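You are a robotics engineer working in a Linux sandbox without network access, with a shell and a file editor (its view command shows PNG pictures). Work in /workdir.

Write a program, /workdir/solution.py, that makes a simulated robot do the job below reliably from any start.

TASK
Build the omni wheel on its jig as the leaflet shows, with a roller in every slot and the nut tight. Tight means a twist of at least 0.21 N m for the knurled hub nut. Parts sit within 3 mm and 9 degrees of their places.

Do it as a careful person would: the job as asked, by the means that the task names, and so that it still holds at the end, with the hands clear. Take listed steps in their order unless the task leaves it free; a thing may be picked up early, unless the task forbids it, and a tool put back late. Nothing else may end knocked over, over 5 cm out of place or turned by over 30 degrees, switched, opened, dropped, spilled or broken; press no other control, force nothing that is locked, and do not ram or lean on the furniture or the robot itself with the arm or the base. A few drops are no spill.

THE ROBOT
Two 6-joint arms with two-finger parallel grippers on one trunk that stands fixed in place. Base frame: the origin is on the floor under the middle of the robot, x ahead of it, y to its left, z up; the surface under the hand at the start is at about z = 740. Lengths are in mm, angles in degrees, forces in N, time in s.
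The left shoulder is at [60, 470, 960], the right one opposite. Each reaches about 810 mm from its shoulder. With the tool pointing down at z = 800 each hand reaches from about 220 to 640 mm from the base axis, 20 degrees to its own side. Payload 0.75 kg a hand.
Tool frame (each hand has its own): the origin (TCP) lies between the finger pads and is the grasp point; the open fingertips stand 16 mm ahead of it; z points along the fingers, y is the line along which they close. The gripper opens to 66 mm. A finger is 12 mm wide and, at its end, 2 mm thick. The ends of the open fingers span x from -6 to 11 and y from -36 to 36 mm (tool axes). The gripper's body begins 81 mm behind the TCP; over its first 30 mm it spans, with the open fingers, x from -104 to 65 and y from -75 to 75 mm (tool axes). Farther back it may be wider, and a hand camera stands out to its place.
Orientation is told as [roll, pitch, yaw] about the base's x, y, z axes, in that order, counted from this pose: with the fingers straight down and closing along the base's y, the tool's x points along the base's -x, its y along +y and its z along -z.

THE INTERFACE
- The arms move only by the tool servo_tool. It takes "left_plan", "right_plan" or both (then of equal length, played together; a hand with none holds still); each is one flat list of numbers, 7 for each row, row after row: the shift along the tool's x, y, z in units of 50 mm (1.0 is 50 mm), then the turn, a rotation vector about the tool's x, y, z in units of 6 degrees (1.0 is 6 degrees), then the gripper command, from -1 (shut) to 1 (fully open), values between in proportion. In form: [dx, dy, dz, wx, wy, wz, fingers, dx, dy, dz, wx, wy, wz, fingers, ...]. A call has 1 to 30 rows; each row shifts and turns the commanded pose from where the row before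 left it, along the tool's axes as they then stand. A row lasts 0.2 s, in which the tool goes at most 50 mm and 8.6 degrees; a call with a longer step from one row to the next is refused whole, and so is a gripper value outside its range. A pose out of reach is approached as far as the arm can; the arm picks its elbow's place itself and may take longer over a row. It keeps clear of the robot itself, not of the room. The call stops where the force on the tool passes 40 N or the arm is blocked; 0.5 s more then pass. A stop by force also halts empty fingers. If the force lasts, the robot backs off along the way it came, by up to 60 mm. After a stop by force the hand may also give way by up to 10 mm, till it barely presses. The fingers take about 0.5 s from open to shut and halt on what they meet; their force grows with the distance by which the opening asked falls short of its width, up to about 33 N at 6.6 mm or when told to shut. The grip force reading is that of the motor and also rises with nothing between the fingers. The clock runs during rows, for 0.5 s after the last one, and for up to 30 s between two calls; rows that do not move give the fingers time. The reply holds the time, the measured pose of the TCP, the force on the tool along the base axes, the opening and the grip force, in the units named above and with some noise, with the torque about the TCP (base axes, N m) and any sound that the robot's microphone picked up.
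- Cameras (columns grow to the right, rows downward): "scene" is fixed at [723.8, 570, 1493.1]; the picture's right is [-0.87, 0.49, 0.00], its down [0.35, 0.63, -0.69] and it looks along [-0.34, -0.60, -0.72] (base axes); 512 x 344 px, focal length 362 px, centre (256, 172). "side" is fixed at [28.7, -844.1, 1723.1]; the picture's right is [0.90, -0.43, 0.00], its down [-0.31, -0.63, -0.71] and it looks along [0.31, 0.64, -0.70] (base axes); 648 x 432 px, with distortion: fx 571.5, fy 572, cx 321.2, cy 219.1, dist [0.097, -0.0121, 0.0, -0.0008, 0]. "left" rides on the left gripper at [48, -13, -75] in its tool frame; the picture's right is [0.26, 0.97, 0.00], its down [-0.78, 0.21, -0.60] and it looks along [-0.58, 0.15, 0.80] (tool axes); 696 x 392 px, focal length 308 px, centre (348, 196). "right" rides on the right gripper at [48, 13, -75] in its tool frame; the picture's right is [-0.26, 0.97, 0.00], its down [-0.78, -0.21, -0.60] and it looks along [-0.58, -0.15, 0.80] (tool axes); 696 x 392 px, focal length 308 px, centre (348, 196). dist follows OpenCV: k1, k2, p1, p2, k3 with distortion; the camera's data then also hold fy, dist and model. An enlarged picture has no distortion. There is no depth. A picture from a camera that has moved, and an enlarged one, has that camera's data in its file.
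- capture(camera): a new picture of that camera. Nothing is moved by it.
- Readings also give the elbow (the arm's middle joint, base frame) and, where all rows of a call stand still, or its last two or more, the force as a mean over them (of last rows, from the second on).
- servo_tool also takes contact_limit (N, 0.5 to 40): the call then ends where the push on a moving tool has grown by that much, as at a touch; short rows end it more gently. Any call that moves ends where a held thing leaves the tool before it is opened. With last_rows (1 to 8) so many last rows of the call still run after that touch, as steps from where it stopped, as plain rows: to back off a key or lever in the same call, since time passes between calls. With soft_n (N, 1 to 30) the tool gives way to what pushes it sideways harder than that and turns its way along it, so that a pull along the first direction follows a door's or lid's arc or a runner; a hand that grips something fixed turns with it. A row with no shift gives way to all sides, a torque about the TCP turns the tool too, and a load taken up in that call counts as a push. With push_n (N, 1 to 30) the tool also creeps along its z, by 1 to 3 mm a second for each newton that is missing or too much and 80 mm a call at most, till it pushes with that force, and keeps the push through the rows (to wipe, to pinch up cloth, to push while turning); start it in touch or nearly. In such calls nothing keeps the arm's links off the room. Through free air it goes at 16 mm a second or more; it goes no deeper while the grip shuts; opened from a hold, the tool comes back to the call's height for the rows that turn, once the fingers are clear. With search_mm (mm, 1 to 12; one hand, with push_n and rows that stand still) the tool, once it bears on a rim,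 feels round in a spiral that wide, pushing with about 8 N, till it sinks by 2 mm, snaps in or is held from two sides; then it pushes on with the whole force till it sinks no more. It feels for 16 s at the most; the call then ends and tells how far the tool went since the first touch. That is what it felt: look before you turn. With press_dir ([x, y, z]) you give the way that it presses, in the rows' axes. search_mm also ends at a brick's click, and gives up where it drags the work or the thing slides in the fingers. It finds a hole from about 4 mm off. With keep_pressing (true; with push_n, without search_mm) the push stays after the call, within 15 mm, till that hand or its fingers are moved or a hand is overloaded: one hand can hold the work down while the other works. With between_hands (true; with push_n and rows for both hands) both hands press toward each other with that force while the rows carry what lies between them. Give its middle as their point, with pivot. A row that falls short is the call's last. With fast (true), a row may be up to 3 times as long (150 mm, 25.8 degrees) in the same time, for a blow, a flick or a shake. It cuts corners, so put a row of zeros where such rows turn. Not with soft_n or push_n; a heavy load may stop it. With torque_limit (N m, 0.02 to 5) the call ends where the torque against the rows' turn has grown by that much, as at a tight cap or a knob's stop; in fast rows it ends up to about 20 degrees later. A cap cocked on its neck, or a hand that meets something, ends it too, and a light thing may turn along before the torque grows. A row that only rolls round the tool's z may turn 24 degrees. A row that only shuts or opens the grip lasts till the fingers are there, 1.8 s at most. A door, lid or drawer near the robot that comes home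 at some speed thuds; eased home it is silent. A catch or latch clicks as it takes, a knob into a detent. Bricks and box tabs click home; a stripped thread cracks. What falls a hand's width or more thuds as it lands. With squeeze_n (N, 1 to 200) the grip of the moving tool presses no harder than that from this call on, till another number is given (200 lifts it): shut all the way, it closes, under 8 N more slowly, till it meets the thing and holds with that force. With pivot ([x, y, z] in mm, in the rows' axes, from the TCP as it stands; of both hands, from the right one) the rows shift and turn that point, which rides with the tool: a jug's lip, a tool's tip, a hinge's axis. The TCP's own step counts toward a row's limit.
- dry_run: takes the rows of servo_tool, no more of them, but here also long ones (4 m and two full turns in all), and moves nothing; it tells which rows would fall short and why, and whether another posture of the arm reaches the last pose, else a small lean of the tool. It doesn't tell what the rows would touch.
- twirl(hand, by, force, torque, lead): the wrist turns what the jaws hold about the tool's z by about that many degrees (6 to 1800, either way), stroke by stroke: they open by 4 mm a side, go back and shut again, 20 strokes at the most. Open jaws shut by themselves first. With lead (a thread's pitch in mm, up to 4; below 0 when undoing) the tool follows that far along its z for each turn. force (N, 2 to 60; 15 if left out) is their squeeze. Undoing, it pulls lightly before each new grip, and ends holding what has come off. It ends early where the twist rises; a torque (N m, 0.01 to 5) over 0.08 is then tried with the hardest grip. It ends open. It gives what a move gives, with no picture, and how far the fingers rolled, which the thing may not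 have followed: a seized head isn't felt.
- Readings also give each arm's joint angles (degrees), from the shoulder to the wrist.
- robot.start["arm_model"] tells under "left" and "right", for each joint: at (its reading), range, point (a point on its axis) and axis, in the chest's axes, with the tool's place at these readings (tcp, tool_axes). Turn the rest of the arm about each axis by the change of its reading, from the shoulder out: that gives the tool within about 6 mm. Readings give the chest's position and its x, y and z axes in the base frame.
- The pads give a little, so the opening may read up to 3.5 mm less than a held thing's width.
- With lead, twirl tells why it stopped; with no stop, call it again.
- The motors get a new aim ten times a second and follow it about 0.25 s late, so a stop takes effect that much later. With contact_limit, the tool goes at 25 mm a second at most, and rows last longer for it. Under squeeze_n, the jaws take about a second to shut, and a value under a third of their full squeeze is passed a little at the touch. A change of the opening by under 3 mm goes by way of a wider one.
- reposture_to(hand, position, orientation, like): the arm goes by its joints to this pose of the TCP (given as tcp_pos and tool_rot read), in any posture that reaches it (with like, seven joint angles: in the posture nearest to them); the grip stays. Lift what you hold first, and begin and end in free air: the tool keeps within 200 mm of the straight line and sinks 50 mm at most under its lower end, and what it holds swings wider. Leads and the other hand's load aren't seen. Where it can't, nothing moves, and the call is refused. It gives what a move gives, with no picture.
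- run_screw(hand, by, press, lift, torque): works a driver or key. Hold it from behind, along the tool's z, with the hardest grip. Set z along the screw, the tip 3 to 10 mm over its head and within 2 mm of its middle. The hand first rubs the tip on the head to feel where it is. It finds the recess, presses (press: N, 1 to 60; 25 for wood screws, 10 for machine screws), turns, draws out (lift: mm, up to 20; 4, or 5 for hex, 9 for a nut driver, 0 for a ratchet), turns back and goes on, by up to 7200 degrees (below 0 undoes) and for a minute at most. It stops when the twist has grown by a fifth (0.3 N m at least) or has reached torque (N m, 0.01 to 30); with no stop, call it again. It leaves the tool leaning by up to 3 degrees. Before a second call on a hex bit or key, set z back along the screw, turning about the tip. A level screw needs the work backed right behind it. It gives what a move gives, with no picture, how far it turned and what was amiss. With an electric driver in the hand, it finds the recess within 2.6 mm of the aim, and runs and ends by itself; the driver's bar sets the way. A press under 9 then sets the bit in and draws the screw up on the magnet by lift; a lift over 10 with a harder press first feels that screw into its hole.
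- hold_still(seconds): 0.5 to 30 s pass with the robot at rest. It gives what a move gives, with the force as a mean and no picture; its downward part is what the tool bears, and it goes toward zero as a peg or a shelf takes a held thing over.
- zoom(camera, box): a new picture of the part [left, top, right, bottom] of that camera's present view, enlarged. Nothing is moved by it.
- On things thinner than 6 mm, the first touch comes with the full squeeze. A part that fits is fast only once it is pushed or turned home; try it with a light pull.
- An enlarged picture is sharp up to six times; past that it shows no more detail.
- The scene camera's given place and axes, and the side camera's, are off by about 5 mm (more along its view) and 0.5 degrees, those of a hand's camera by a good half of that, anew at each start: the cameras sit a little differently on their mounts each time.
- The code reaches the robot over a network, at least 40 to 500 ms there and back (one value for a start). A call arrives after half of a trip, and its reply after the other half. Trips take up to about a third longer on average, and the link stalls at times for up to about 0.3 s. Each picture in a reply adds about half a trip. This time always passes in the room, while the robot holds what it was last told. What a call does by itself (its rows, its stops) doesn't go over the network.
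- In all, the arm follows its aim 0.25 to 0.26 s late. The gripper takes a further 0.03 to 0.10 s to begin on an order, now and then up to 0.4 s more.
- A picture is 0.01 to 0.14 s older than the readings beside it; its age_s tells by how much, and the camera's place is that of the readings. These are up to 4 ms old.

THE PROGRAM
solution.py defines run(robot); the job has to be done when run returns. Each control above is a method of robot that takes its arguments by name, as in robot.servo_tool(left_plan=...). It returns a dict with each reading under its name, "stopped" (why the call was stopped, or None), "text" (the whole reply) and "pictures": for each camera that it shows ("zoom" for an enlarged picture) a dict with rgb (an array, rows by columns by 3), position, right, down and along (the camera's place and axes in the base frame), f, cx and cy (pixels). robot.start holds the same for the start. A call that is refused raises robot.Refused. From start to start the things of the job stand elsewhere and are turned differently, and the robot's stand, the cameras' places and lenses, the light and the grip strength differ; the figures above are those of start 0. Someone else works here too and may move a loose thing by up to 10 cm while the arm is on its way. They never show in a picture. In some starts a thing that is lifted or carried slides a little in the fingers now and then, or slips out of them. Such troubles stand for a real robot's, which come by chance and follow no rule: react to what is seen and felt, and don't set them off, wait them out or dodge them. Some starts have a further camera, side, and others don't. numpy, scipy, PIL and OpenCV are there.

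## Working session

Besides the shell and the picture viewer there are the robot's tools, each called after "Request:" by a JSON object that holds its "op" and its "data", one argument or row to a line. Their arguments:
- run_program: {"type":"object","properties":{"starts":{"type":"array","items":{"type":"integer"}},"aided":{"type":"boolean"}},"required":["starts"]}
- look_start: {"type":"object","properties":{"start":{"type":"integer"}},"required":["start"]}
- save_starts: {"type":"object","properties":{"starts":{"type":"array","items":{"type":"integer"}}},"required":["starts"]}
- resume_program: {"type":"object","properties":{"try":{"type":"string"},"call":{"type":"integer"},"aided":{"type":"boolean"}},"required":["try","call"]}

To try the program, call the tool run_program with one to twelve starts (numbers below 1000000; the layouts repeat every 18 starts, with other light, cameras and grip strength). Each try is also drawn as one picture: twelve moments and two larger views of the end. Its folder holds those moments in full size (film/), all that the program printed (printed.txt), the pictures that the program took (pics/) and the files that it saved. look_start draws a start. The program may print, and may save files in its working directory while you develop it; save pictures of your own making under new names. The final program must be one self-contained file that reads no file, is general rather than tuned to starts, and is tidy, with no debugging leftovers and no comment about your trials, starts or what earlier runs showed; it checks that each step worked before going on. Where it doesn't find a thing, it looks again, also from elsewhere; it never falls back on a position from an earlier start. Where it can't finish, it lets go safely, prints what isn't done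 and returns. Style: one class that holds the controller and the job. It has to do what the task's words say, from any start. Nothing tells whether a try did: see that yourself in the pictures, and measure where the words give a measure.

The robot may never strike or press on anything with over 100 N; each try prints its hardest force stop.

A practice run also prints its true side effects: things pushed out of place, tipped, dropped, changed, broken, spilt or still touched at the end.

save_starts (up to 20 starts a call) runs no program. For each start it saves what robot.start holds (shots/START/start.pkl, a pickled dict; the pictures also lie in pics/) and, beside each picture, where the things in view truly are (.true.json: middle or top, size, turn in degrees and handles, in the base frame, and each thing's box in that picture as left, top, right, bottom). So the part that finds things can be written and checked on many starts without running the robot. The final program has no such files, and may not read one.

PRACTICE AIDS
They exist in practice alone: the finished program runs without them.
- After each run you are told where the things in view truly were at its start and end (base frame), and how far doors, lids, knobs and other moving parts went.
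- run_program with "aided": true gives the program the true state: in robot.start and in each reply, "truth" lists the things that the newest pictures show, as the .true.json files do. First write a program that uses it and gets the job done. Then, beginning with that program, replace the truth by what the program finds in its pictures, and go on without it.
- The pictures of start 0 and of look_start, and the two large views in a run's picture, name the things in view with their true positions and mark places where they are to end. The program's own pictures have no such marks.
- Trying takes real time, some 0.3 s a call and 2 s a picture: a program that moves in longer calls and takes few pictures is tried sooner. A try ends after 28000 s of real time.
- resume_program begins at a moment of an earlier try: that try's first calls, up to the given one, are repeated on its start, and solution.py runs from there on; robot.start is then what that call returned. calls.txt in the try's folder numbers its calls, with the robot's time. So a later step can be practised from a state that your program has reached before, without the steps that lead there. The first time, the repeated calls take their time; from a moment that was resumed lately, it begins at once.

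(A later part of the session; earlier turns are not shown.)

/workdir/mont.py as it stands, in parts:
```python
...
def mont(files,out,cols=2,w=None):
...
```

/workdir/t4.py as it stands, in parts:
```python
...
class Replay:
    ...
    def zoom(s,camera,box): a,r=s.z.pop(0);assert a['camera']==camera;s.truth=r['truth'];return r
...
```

```bash
cd /workdir && cat mont.py | head -30; for s in $(seq 124 135); do ls runs/031_start$s/pics/*zoom*.png | tail -1; done; grep -n "def tighten" -A45 solution.py; grep -n "def turn" -A60 solution.py | head -120; grep -n "TWIST" solution.py
```

```text
import sys,cv2,numpy as np
def mont(files,out,cols=2,w=None):
    ims=[cv2.imread(f) if isinstance(f,str) else f for f in files]
    if w: ims=[cv2.resize(i,(w,int(i.shape[0]*w/i.shape[1])),interpolation=cv2.INTER_AREA if w<i.shape[1] else cv2.INTER_CUBIC) for i in ims]
    H=max(i.shape[0] for i in ims);W=max(i.shape[1] for i in ims)
    rows=(len(ims)+cols-1)//cols
    o=np.zeros((rows*H,cols*W,3),np.uint8)
    for k,i in enumerate(ims):
        o[k//cols*H:k//cols*H+i.shape[0],k%cols*W:k%cols*W+i.shape[1]]=i
        if isinstance(files[k],str): cv2.putText(o,files[k].split('/')[-1][:-4],(k%cols*W+3,k//cols*H+12),0,0.4,(0,255,0),1)
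    cv2.imwrite(out,o)
if __name__=='__main__':
    mont(sys.argv[4:],sys.argv[1],int(sys.argv[2]),int(sys.argv[3]) or None)
runs/031_start124/pics/787_zoom.png
runs/031_start125/pics/697_zoom.png
runs/031_start126/pics/738_zoom.png
runs/031_start127/pics/682_zoom.png
runs/031_start128/pics/831_zoom.png
runs/031_start129/pics/745_zoom.png
runs/031_start130/pics/753_zoom.png
runs/031_start131/pics/722_zoom.png
runs/031_start132/pics/723_zoom.png
runs/031_start133/pics/672_zoom.png
runs/031_start134/pics/758_zoom.png
runs/031_start135/pics/848_zoom.png
1667:    def tighten(self, stroke):
1668-        """Turns the nut until the twist has stopped it twice, or until it stays put in the hardest grip.
1669-
1670-        Weak fingers slip under the full twist, so while the nut stays put less is asked, down to what is due.
1671-        """
1672-        mark = height = self.nut_height()
1673-        stops, slips = [], 0
1674-        while len(stops) < 2 and slips < 6:
1675-            limit = max(TWIST - 0.03 * slips, DUE_TWIST)
1676-            stopped = self.turn(stroke, 'nut', height, SHORT_STROKE if self.snug else stroke.span, limit)
1677-            height = self.see_nut(stroke.hand, height)
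1678-            if stopped:
1679-                stops.append(limit)
1680-            elif mark - height < 0.5 * PITCH * stroke.span / 360:
1681-                slips += 1
1682-            else:
1683-                mark, stops, slips = height, [], 0
1684-            self.snug = self.snug or len(stops) + slips > 0
1685-        if height > NUT_HOME + 1.2:
1686-            raise self.Setback('the nut binds before it is home')
1687-        if stops:
1688-            print(f'The nut is home and stopped the hand at a twist of {max(stops):.2f} N m.')
1689-        elif self.hold * TWIST_PER_NEWTON >= DUE_TWIST:
1690-            print(f'The nut is home and stays put in a grip reckoned at {self.hold * TWIST_PER_NEWTON:.2f} N m.')
1691-        else:
1692-            raise self.Setback('the fingers slip on the nut before it is tight')
1693-
1694-    def screw(self):
1695-        """Screws the nut tight. The plates creep along with it, so they are first turned against it."""
1696-        stroke = self.reach_round_nut()
1697-        self.run_down(stroke)
1698-        if self.wheel_turn() < -1:
1699-            self.turn(stroke, 'spoked plate', BOSS_HEIGHT, self.wheel_turn() - 7, squeeze=SQUEEZE)
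1700-            self.see_nut(stroke.hand, self.nut_height())
1701-        self.tighten(stroke)
1702-        if self.wheel_turn() < -5:
1703-            self.turn(stroke, 'nut', self.nut_height(), -5, squeeze=GENTLE)
1704-        self.withdraw(stroke.hand, 30)
1705-
1706-    # --------------------------------------------------------------------------------- the job
1707-
1708-    def set_down(self, plan):
1709-        """Sets the held part on the table. One that is let go tilted has to be looked at anew."""
1710-        self.bring_over(plan)
1711-        self.line_up(plan, 7)
1712-        self.lower(plan)
331:def turns_of(kind):
332-    """The turns that leave a part as it was."""
333-    if kind == 'roller':
334-        flip, roll = combinations([0, 180], np.arange(-44, 45, 4))
335-        return spin('z', flip) @ spin('x', roll)
336-    return spin('z', np.arange(0, 360, KINDS[kind].period or 10))
337-
338-
339-def yaws_of(kind):
340-    """The turns from which the search for a lying part sets out."""
341-    about = KINDS[kind]
342-    return wrap(np.arange(0, about.period, about.stride), about.period) if about.period else np.zeros(1)
343-
344-
345-def attitudes_of(kind):
346-    """Turns spread over all the ways in which a part may lie after a fall."""
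347-    about = KINDS[kind]
348-    step = 10 if about.radius > 40 else 18
349-    upright = spin('y', [-90]) if kind == 'roller' else spin('z', yaws_of(kind))
350-    attitudes = []
351-    for lean in range(0, about.topple + 1, step):
352-        count = int(360 / step * np.sin(np.radians(lean))) + 1
353-        for heading in np.arange(count) * 360 / count:
354-            attitudes.append(spin('z', heading) @ spin('y', lean) @ upright)
355-    return np.concatenate(attitudes)
356-
357-
358-def grasps_of(kind, drop):
359-    """The tool's poses against a held part; one that is to drop into its seat is held less deep."""
360-    if kind == 'roller':
361-        lean, side = combinations(np.arange(-40, 45, 4), [-1, 0, 1]) if drop else (np.arange(-32, 41, 8), None)
362-        across = 3 + 2.5 * (side if drop else np.clip(lean / 30, -1, 1))
363-        overhang = np.maximum(*np.subtract.outer(PAD[:2, 0], across) * np.sin(np.radians(lean)))
364-        depth = (3.7 - overhang) / np.cos(np.radians(lean)) - drop / 8
365-        return (leaning(0, lean) @ shift(-across, 0, depth - FINGER_END))[depth > 1.5]
366-    across, height = {'hub': (3, 22), 'slotted plate': (3, 9.5), 'spoked plate': (6.5, 11),
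367-                      'collar': (7.5, 2.3), 'nut': (7, 3.4)}[kind]
368-    leans = [42, 46] if kind == 'nut' else np.arange(24, 57, 4)
369-    return shift(z=height) @ leaning(0, leans) @ shift(-across, 0, -FINGER_END)
370-
371-
372-def any_grasps_of(kind):
373-    """The tool's poses all round a part that has fallen; the hub may also be held by two edges."""
374-    girths = {'hub': [(28, 100), (4.8, 180)], 'slotted plate': [(12.5, 50)], 'spoked plate': [(14, 50)],
375-              'collar': [(4.8, 180)], 'nut': [(9, 180)], 'roller': [(0, 180)]}[kind]
376-    grasps = []
377-    for height, most in girths:
378-        heading, lean = combinations([0, 30] if kind == 'hub' else [0], np.arange(-most, most + 1, 10))
379-        across = 3 + 4 * np.sin(np.radians(2 * lean))
380-        grasps.append(shift(z=height) @ leaning(heading, lean) @ shift(-across, 0, 2.5 - FINGER_END))
381-    return np.concatenate(grasps)
382-
383-
384-def width_in(kind, grasp):
385-    """How wide a part is between the fingers."""
386-    if kind != 'hub':
387-        return KINDS[kind].width
388-    across_flats = KINDS[kind].width if apply(grasp, FINGERTIP)[2] > 15 else 28
389-    return round(across_flats / np.cos(np.radians(wrap(bearing(grasp[:2, 1]) - 90, 60))), 1)
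390-
391-
--
1626:    def turn(self, stroke, kind, height, angle, limit=TWIST, squeeze=HARDEST):
1627-        """Turns a part on the stud, clockwise for an angle over 0; tells whether the twist stopped it."""
1628-        hand, width = stroke.hand, KINDS[kind].width
1629-        self.swing(stroke, angle / 2, height, stride=7)
1630-        self.grip_round_stud(hand, self.round_stud(stroke.middle + angle / 2, height, stroke.grasp), width, squeeze)
1631-        level = min(self.place_in(stroke)[1], height + 1) - 0.7 - PITCH * angle / 360
1632-        try:
1633-            self.swing(stroke, -angle / 2, level, learn=False, torque_limit=limit)
1634-        except self.Setback:
1635-            if 'torque' not in str(self.reply['stopped']):
1636-                raise
1637-        stopped, self.hold = bool(self.reply['stopped']), self.reply[hand + '_grip_force']
1638-        self.set_fingers(hand, width + TURNING_GAP)
1639-        return stopped
1640-
1641-    def reach_round_nut(self):
1642-        """Brings the open fingers round the nut and gives the stroke for turning it."""
1643-        hand = self.turner
1644-        stroke = self.stroke_for(hand, TURNING_GRASPS)
1645-        self.stand_by(OTHER[hand])
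1646-        self.arms[hand].grip = grip_for(KINDS['nut'].width + TURNING_GAP)
1647-        self.travel(hand, self.round_stud(stroke.middle, self.nut_height() + 22, stroke.grasp))
1648-        height = self.see_nut(hand, self.nut_height())
1649-        self.settle(hand, self.round_stud(stroke.middle, height + 20, stroke.grasp), 1.0, upright=3)
1650-        self.straight(hand, self.round_stud(stroke.middle, height, stroke.grasp), stride=5)
1651-        return stroke
1652-
1653-    def run_down(self, stroke):
1654-        """Spins the nut down until about a turn is left; one that sticks is turned back a little."""
1655-        height, advance, idle = self.nut_height(), PITCH * stroke.span / 360, 0
1656-        while height > NUT_NEAR:
1657-            count, before = int(np.clip((height - NUT_NEAR) / advance, 1, 3)), height
1658-            for done in range(count):
1659-                self.turn(stroke, 'nut', height - done * advance, stroke.span)
1660-            height = self.see_nut(stroke.hand, height - count * advance)
1661-            idle = idle + 1 if before - height < 0.3 * count * advance else 0
1662-            if idle == 3:
1663-                for _ in range(3):
1664-                    self.turn(stroke, 'nut', height, -stroke.span, 2 * TWIST)
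1665-                raise self.Setback('the nut does not run down')
1666-
1667-    def tighten(self, stroke):
1668-        """Turns the nut until the twist has stopped it twice, or until it stays put in the hardest grip.
1669-
1670-        Weak fingers slip under the full twist, so while the nut stays put less is asked, down to what is due.
1671-        """
1672-        mark = height = self.nut_height()
1673-        stops, slips = [], 0
1674-        while len(stops) < 2 and slips < 6:
1675-            limit = max(TWIST - 0.03 * slips, DUE_TWIST)
1676-            stopped = self.turn(stroke, 'nut', height, SHORT_STROKE if self.snug else stroke.span, limit)
1677-            height = self.see_nut(stroke.hand, height)
1678-            if stopped:
1679-                stops.append(limit)
1680-            elif mark - height < 0.5 * PITCH * stroke.span / 360:
1681-                slips += 1
1682-            else:
1683-                mark, stops, slips = height, [], 0
540:TWIST, DUE_TWIST, TWIST_PER_NEWTON = 0.3, 0.21, 0.012
1626:    def turn(self, stroke, kind, height, angle, limit=TWIST, squeeze=HARDEST):
1664:                    self.turn(stroke, 'nut', height, -stroke.span, 2 * TWIST)
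1675:            limit = max(TWIST - 0.03 * slips, DUE_TWIST)
1689:        elif self.hold * TWIST_PER_NEWTON >= DUE_TWIST:
1690:            print(f'The nut is home and stays put in a grip reckoned at {self.hold * TWIST_PER_NEWTON:.2f} N m.')
```

```bash
cd /workdir && ls runs/031_start126; tail -45 runs/031_start126/calls.txt | cut -c1-260; echo; tail -45 runs/031_start134/calls.txt | cut -c1-260
```

```text
calls.txt
film
film.png
pics
printed.txt
solution.py
635 1212.1 s servo_tool
636 1213.5 s servo_tool
637 1213.7 s zoom
638 1214.2 s zoom
639 1217.7 s servo_tool
640 1218.9 s servo_tool
641 1220.7 s servo_tool
642 1225.4 s servo_tool
643 1226.6 s servo_tool
644 1226.9 s zoom
645 1227.2 s zoom
646 1230.8 s servo_tool
647 1232.0 s servo_tool
648 1233.2 s servo_tool
649 1234.9 s servo_tool
650 1238.1 s servo_tool
651 1239.5 s servo_tool
652 1239.8 s zoom
653 1240.2 s zoom
654 1243.7 s servo_tool
655 1244.8 s servo_tool
656 1246.0 s servo_tool
657 1247.8 s servo_tool
658 1252.6 s servo_tool
659 1253.9 s servo_tool
660 1254.2 s zoom
661 1254.6 s zoom
662 1258.0 s servo_tool
663 1259.2 s servo_tool
664 1260.9 s servo_tool
665 1262.3 s servo_tool
666 1263.7 s servo_tool
667 1263.9 s zoom
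668 1264.3 s zoom
669 1266.4 s servo_tool
670 1267.6 s servo_tool
671 1269.3 s servo_tool
672 1270.7 s servo_tool
673 1271.9 s servo_tool
674 1272.2 s zoom
675 1272.6 s zoom
676 1275.9 s servo_tool
677 1278.7 s servo_tool
678 1279.0 s zoom
679 1279.4 s zoom

653 1371.3 s servo_tool
654 1373.3 s servo_tool
655 1378.9 s servo_tool
656 1380.5 s servo_tool
657 1381.0 s zoom
658 1381.7 s zoom
659 1385.8 s servo_tool
660 1387.2 s servo_tool
661 1388.5 s servo_tool
662 1390.5 s servo_tool
663 1395.3 s servo_tool
664 1396.9 s servo_tool
665 1397.3 s zoom
666 1398.0 s zoom
667 1401.7 s servo_tool
668 1403.1 s servo_tool
669 1404.5 s servo_tool
670 1405.8 s servo_tool
671 1407.9 s servo_tool
672 1412.3 s servo_tool
673 1413.8 s servo_tool
674 1414.3 s zoom
675 1415.0 s zoom
676 1418.7 s servo_tool
677 1420.1 s servo_tool
678 1422.0 s servo_tool
679 1424.6 s servo_tool
680 1426.1 s servo_tool
681 1426.6 s zoom
682 1427.3 s zoom
683 1430.1 s servo_tool
684 1431.5 s servo_tool
685 1432.8 s servo_tool
686 1434.3 s servo_tool
687 1435.6 s servo_tool
688 1437.0 s servo_tool
689 1438.9 s servo_tool
690 1441.8 s servo_tool
691 1443.3 s servo_tool
692 1443.8 s zoom
693 1444.5 s zoom
694 1448.2 s servo_tool
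695 1451.2 s servo_tool
696 1451.6 s zoom
697 1452.3 s zoom
```

View /workdir/runs/031_start135/film.png

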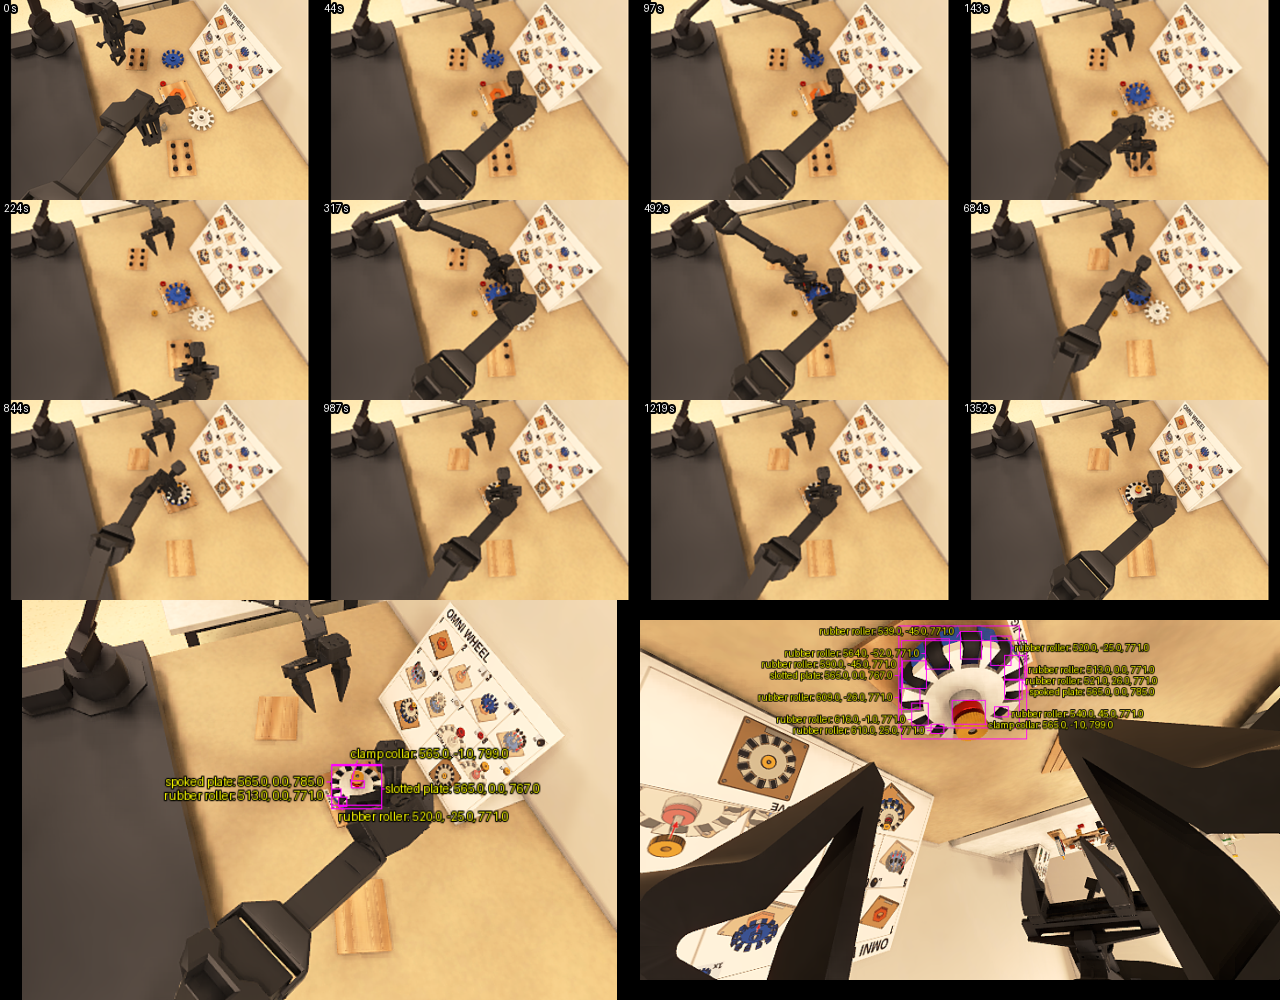

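```bash
cd /workdir && python3 mont.py /tmp/end031.png 4 400 $(for s in $(seq 124 135); do ls runs/031_start$s/pics/*zoom*.png | sort -t/ -k4 -n | tail -1; done); for s in $(seq 124 135); do cmp solution.py runs/031_start$s/solution.py; done; cat runs/031_start135/printed.txt
```

```text
Setback: the right arm was stopped: stopped in row 8 (right hand): the held thing left the tool; the commanded pose is now the measured one
Setback: the spoked plate does not sit in its place
The nut is home and stopped the hand at a twist of 0.24 N m.
The wheel is built and its nut is tight.
```

View /tmp/end031.png

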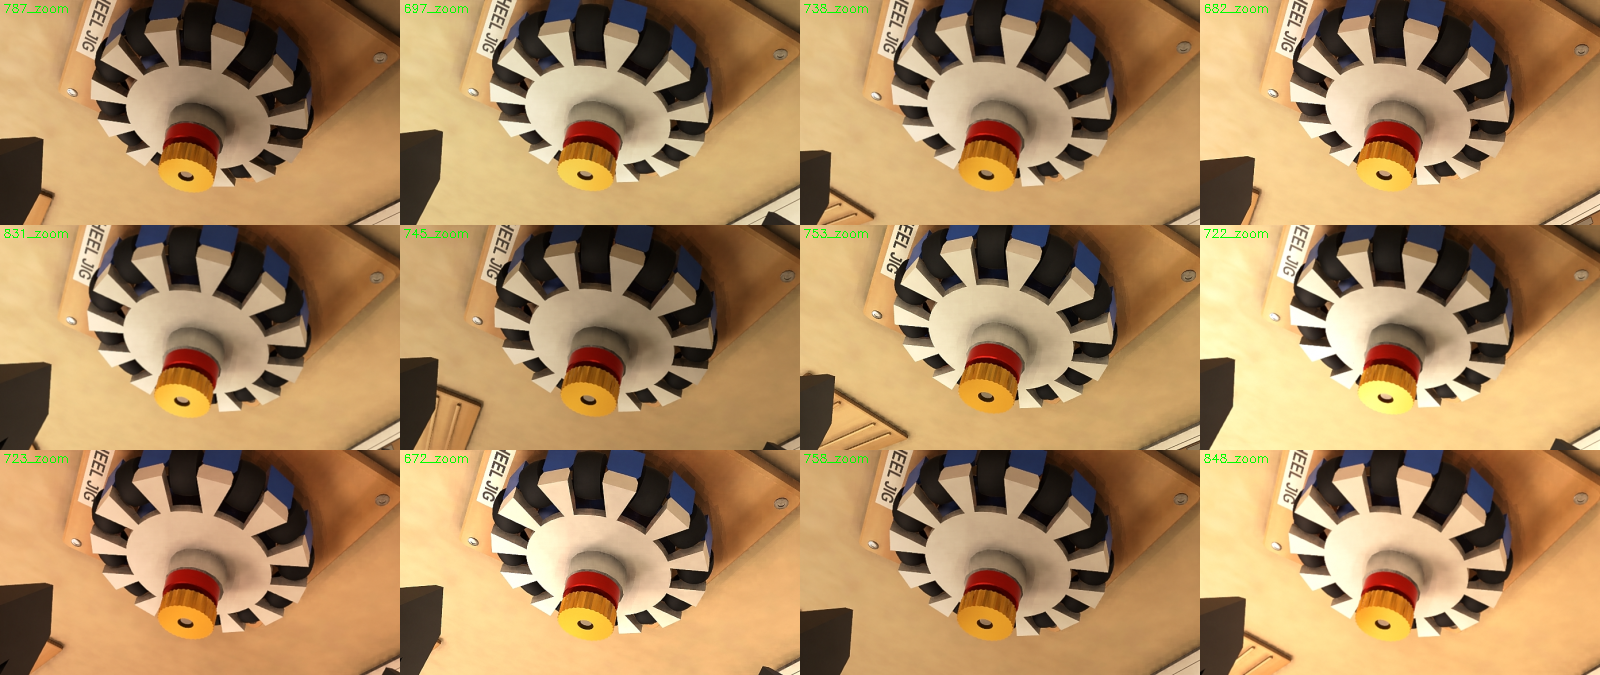

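```bash
cd /workdir && python3 - <<'E'
import glob,os
from mont import mont
for s in (135,128):
    fs=sorted(glob.glob(f'runs/031_start{s}/pics/*.png'),key=lambda f:int(os.path.basename(f).split('_')[0]))
    print(s,len(fs),' '.join(os.path.basename(f)[:-4] for f in fs if 'zoom' not in f)[:1500])
    z=[f for f in fs if 'zoom' in f]
    print(len(z))
    if s==135:
        z=[f for f in z if int(os.path.basename(f).split('_')[0])<560]
        k=max(1,len(z)//64+1)
        mont(z[::k],'/tmp/s135.png',8,230)
E
```

```text
135 193 000_scene 000_left 000_right 000_side
189
128 180 000_scene 000_left 000_right 000_side
176
```

View /tmp/s135.png

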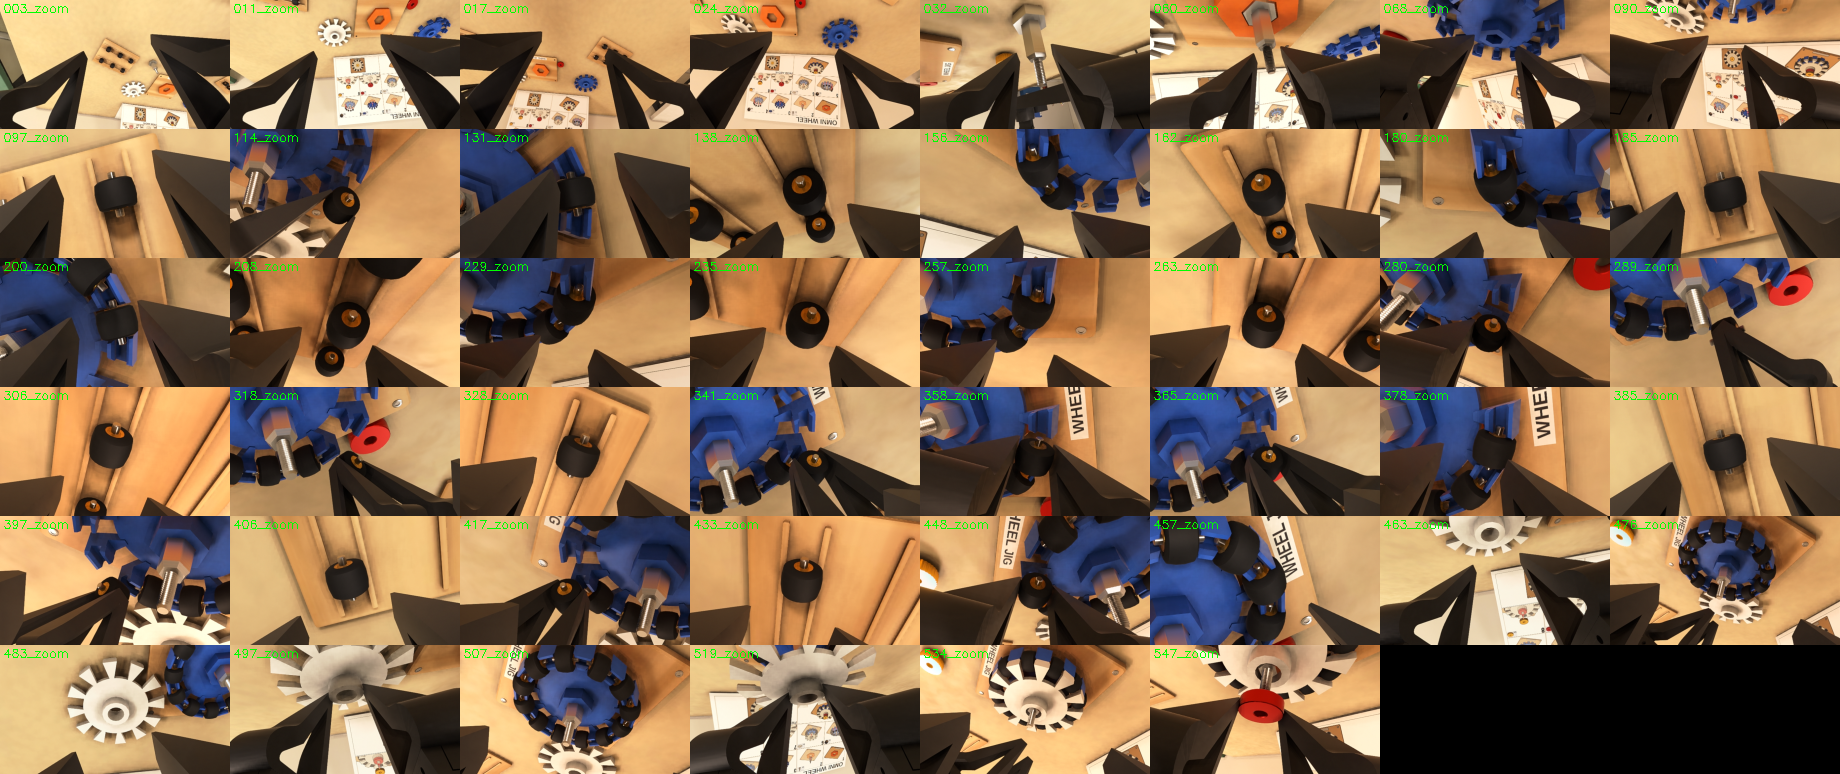

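```bash
cd /workdir && python3 - <<'E'
import glob,os
from mont import mont
n=lambda f:int(os.path.basename(f).split('_')[0])
fs=sorted(glob.glob('runs/031_start135/pics/*zoom.png'),key=n)
sel=[f for f in fs if 455<=n(f)<=490]
print([n(f) for f in fs if 255<=n(f)<=460])
mont(sel,'/tmp/s135a.png',4,420)
mont([f for f in fs if 258<=n(f)<=458],'/tmp/s135b.png',9,210)
mont([f for f in fs if 24<=n(f)<=96],'/tmp/s135c.png',5,340)
E
sed -n 400,440p runs/031_start135/calls.txt | tr '\n' ';'
```

```text
[257, 258, 260, 263, 273, 274, 280, 281, 288, 289, 303, 304, 306, 308, 317, 318, 324, 325, 328, 330, 340, 341, 353, 354, 358, 359, 364, 365, 369, 370, 378, 379, 383, 385, 387, 396, 397, 403, 404, 406, 408, 416, 417, 427, 428, 433, 437, 439, 448, 449, 456, 457, 460]
400 629.9 s servo_tool;401 633.9 s servo_tool;402 634.1 s zoom;403 634.3 s zoom;404 636.4 s servo_tool;405 637.5 s servo_tool;406 638.9 s servo_tool;407 640.2 s servo_tool;408 641.4 s servo_tool;409 643.5 s servo_tool;410 643.6 s zoom;411 643.8 s zoom;412 647.8 s servo_tool;413 648.0 s zoom;414 648.2 s zoom;415 662.0 s servo_tool;416 662.1 s zoom;417 664.4 s servo_tool;418 664.6 s zoom;419 665.9 s servo_tool;420 667.3 s servo_tool;421 668.3 s servo_tool;422 669.4 s servo_tool;423 671.2 s servo_tool;424 672.8 s servo_tool;425 675.1 s servo_tool;426 676.3 s servo_tool;427 678.6 s servo_tool;428 678.7 s zoom;429 678.9 s zoom;430 683.7 s servo_tool;431 685.0 s servo_tool;432 689.2 s servo_tool;433 689.4 s zoom;434 690.4 s zoom;435 692.3 s zoom;436 697.9 s servo_tool;437 698.0 s zoom;438 700.3 s servo_tool;439 700.4 s zoom;440 701.9 s servo_tool;
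```

View /tmp/s135a.png

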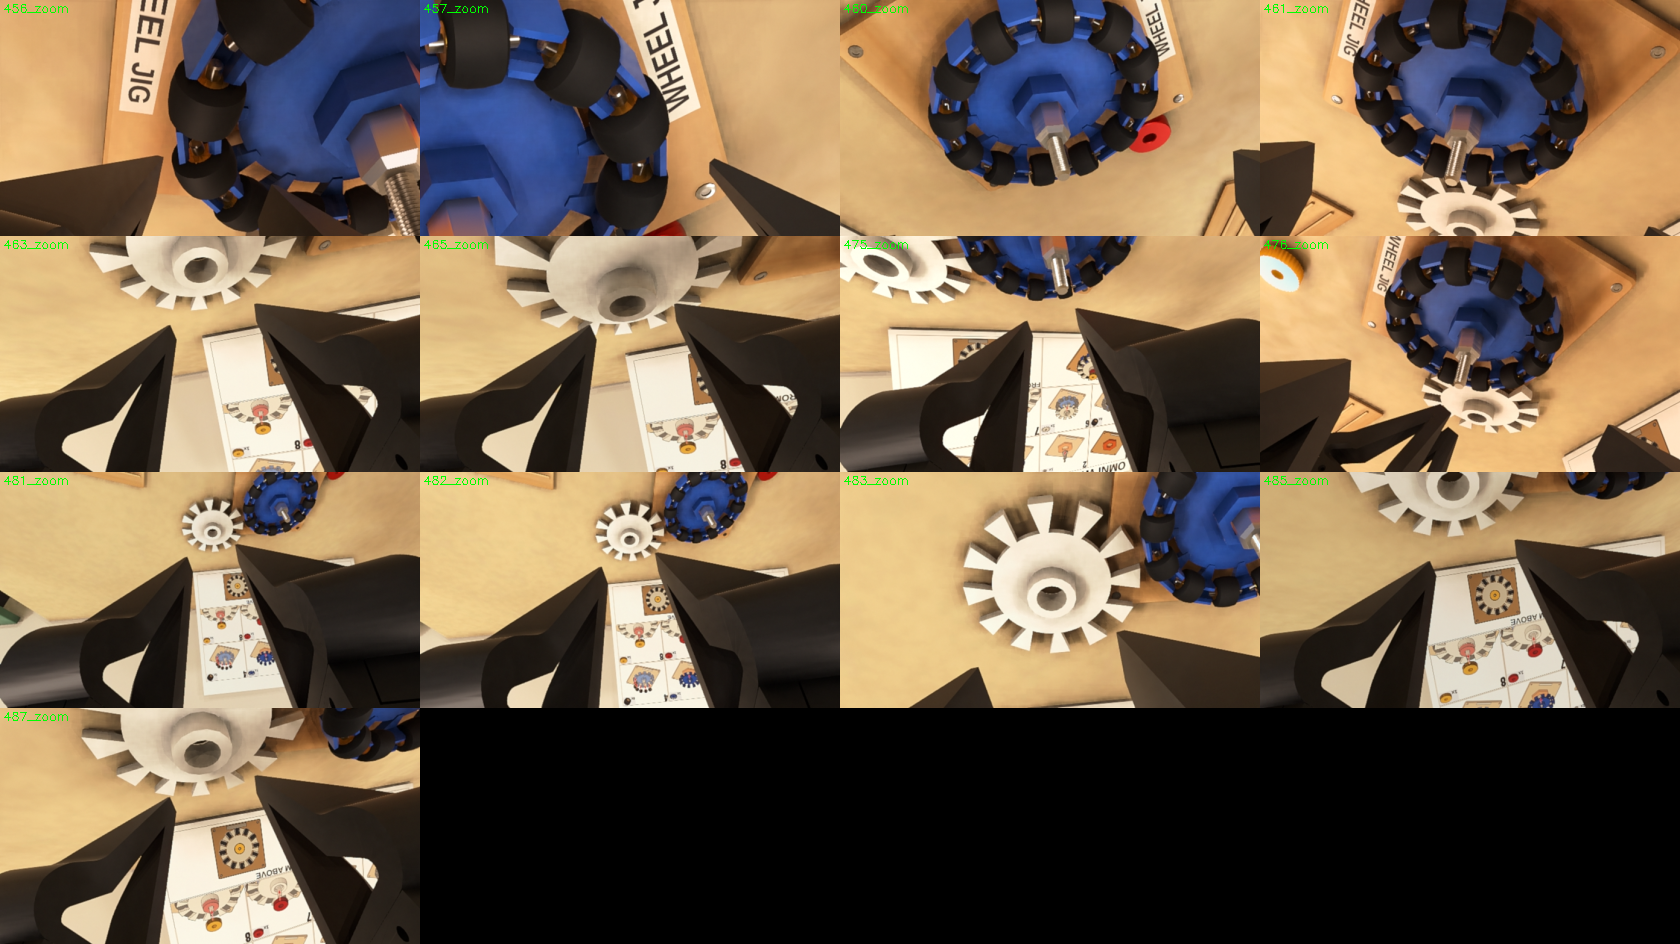

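View /tmp/s135b.png

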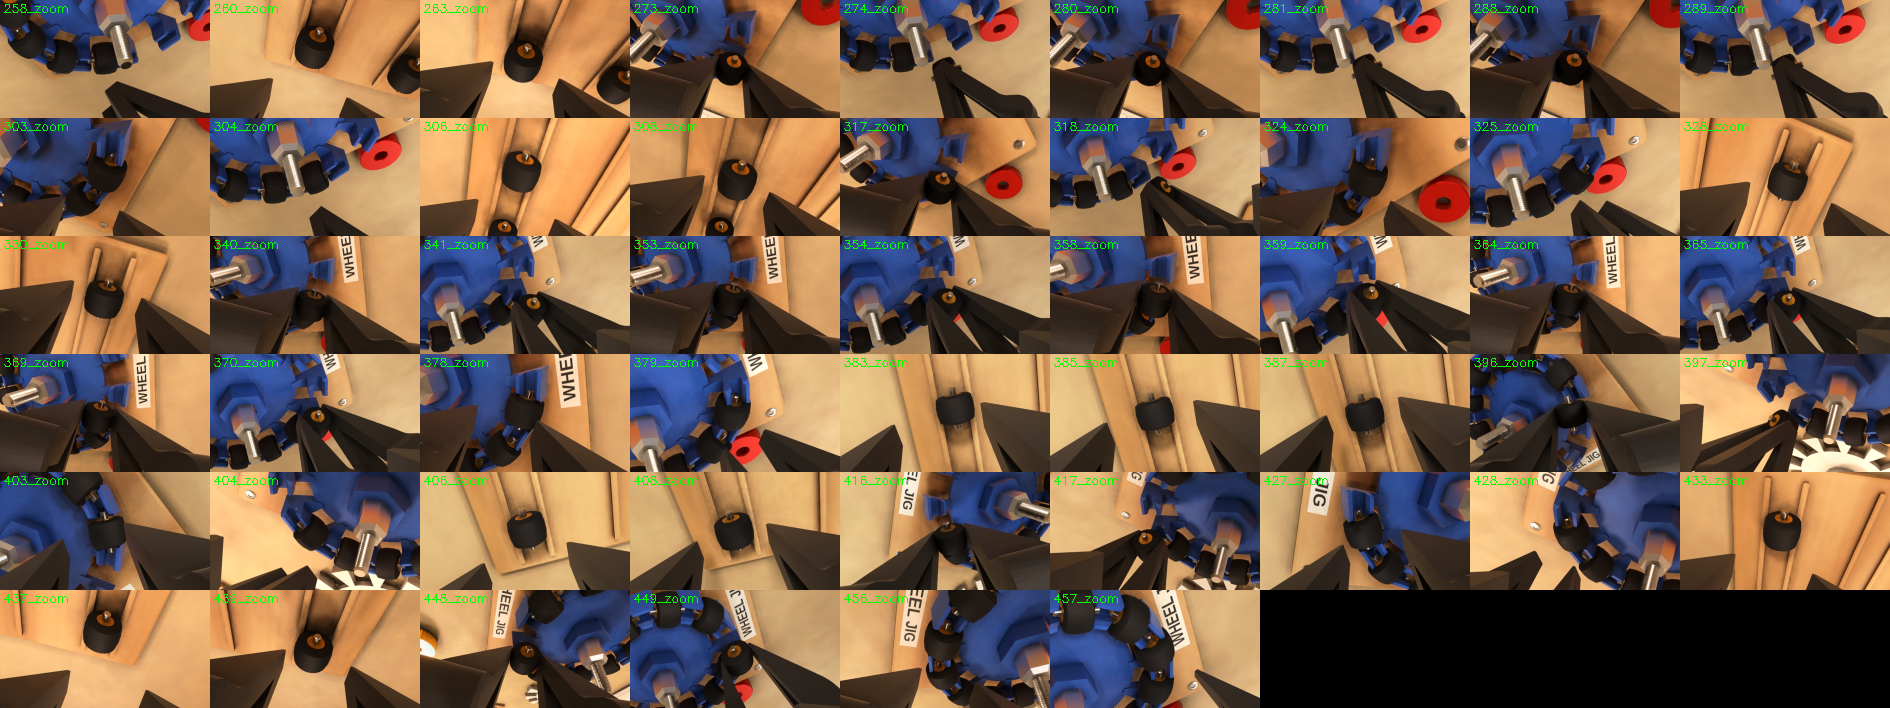

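View /tmp/s135c.png

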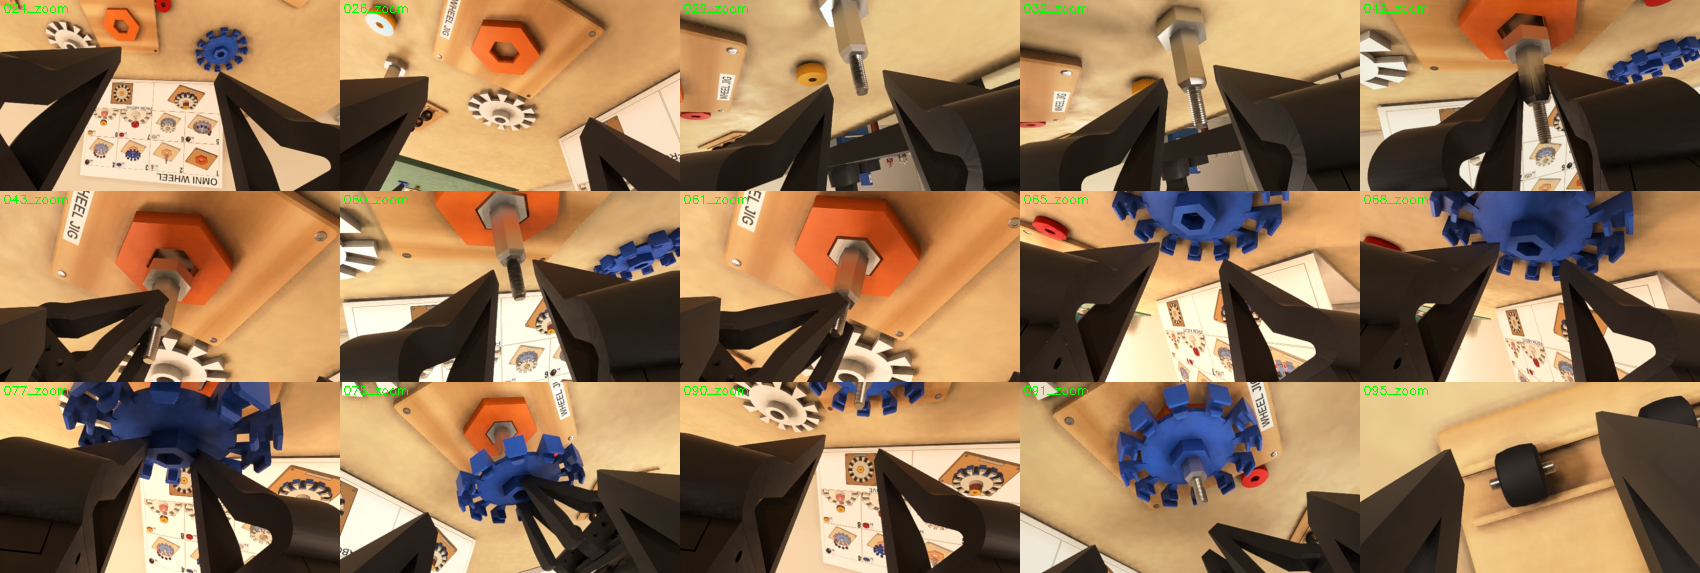

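```bash
cd /workdir && python3 - <<'E'
import glob,os
from mont import mont
n=lambda f:int(os.path.basename(f).split('_')[0])
fs=sorted(glob.glob('runs/031_start135/pics/*zoom.png'),key=n)
mont([f for f in fs if 92<=n(f)<=258],'/tmp/s135d.png',9,210)
fs=sorted(glob.glob('runs/031_start128/pics/*zoom.png'),key=n)
print([n(f) for f in fs])
E
```

```text
[3, 6, 7, 10, 13, 16, 17, 20, 21, 22, 23, 26, 27, 30, 33, 36, 38, 49, 50, 66, 67, 72, 74, 84, 85, 99, 100, 103, 105, 118, 119, 131, 132, 137, 140, 152, 153, 164, 165, 168, 170, 181, 182, 194, 195, 206, 207, 213, 214, 226, 227, 230, 235, 236, 237, 240, 242, 253, 254, 268, 269, 274, 276, 283, 284, 293, 294, 296, 299, 308, 309, 320, 321, 323, 325, 336, 337, 346, 347, 350, 355, 357, 359, 369, 370, 379, 380, 382, 385, 393, 394, 405, 406, 411, 414, 416, 425, 426, 437, 438, 441, 443, 453, 454, 462, 463, 467, 469, 481, 482, 489, 490, 492, 493, 495, 497, 508, 509, 521, 522, 524, 526, 534, 535, 543, 544, 546, 548, 554, 555, 573, 574, 593, 594, 611, 612, 630, 631, 652, 653, 668, 669, 693, 694, 709, 710, 715, 716, 721, 722, 733, 734, 741, 742, 752, 753, 759, 760, 767, 768, 774, 775, 780, 781, 790, 791, 801, 802, 808, 809, 819, 820, 826, 827, 830, 831]
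```

View /tmp/s135d.png

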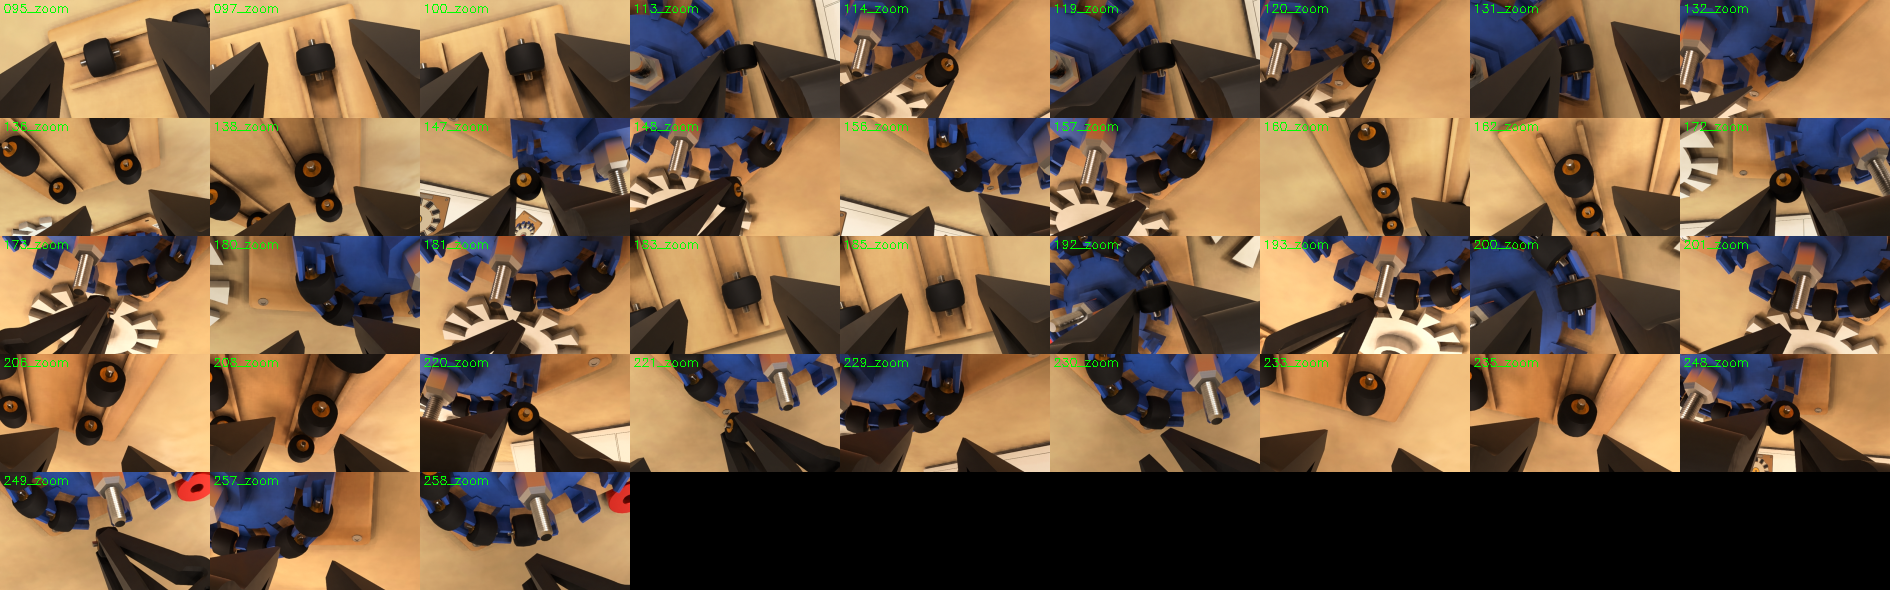

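View /workdir/runs/031_start128/film.png

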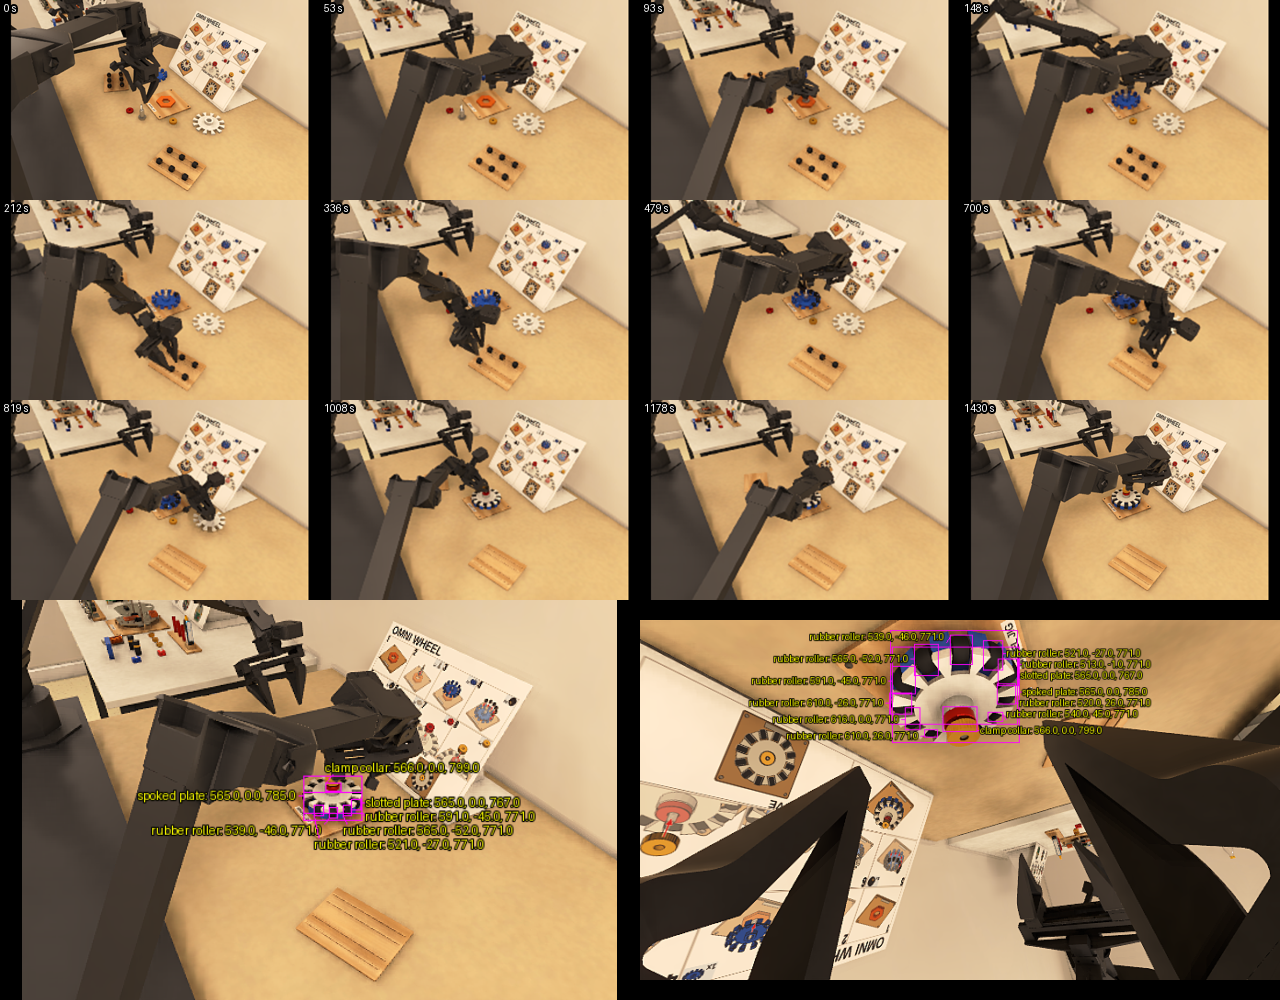

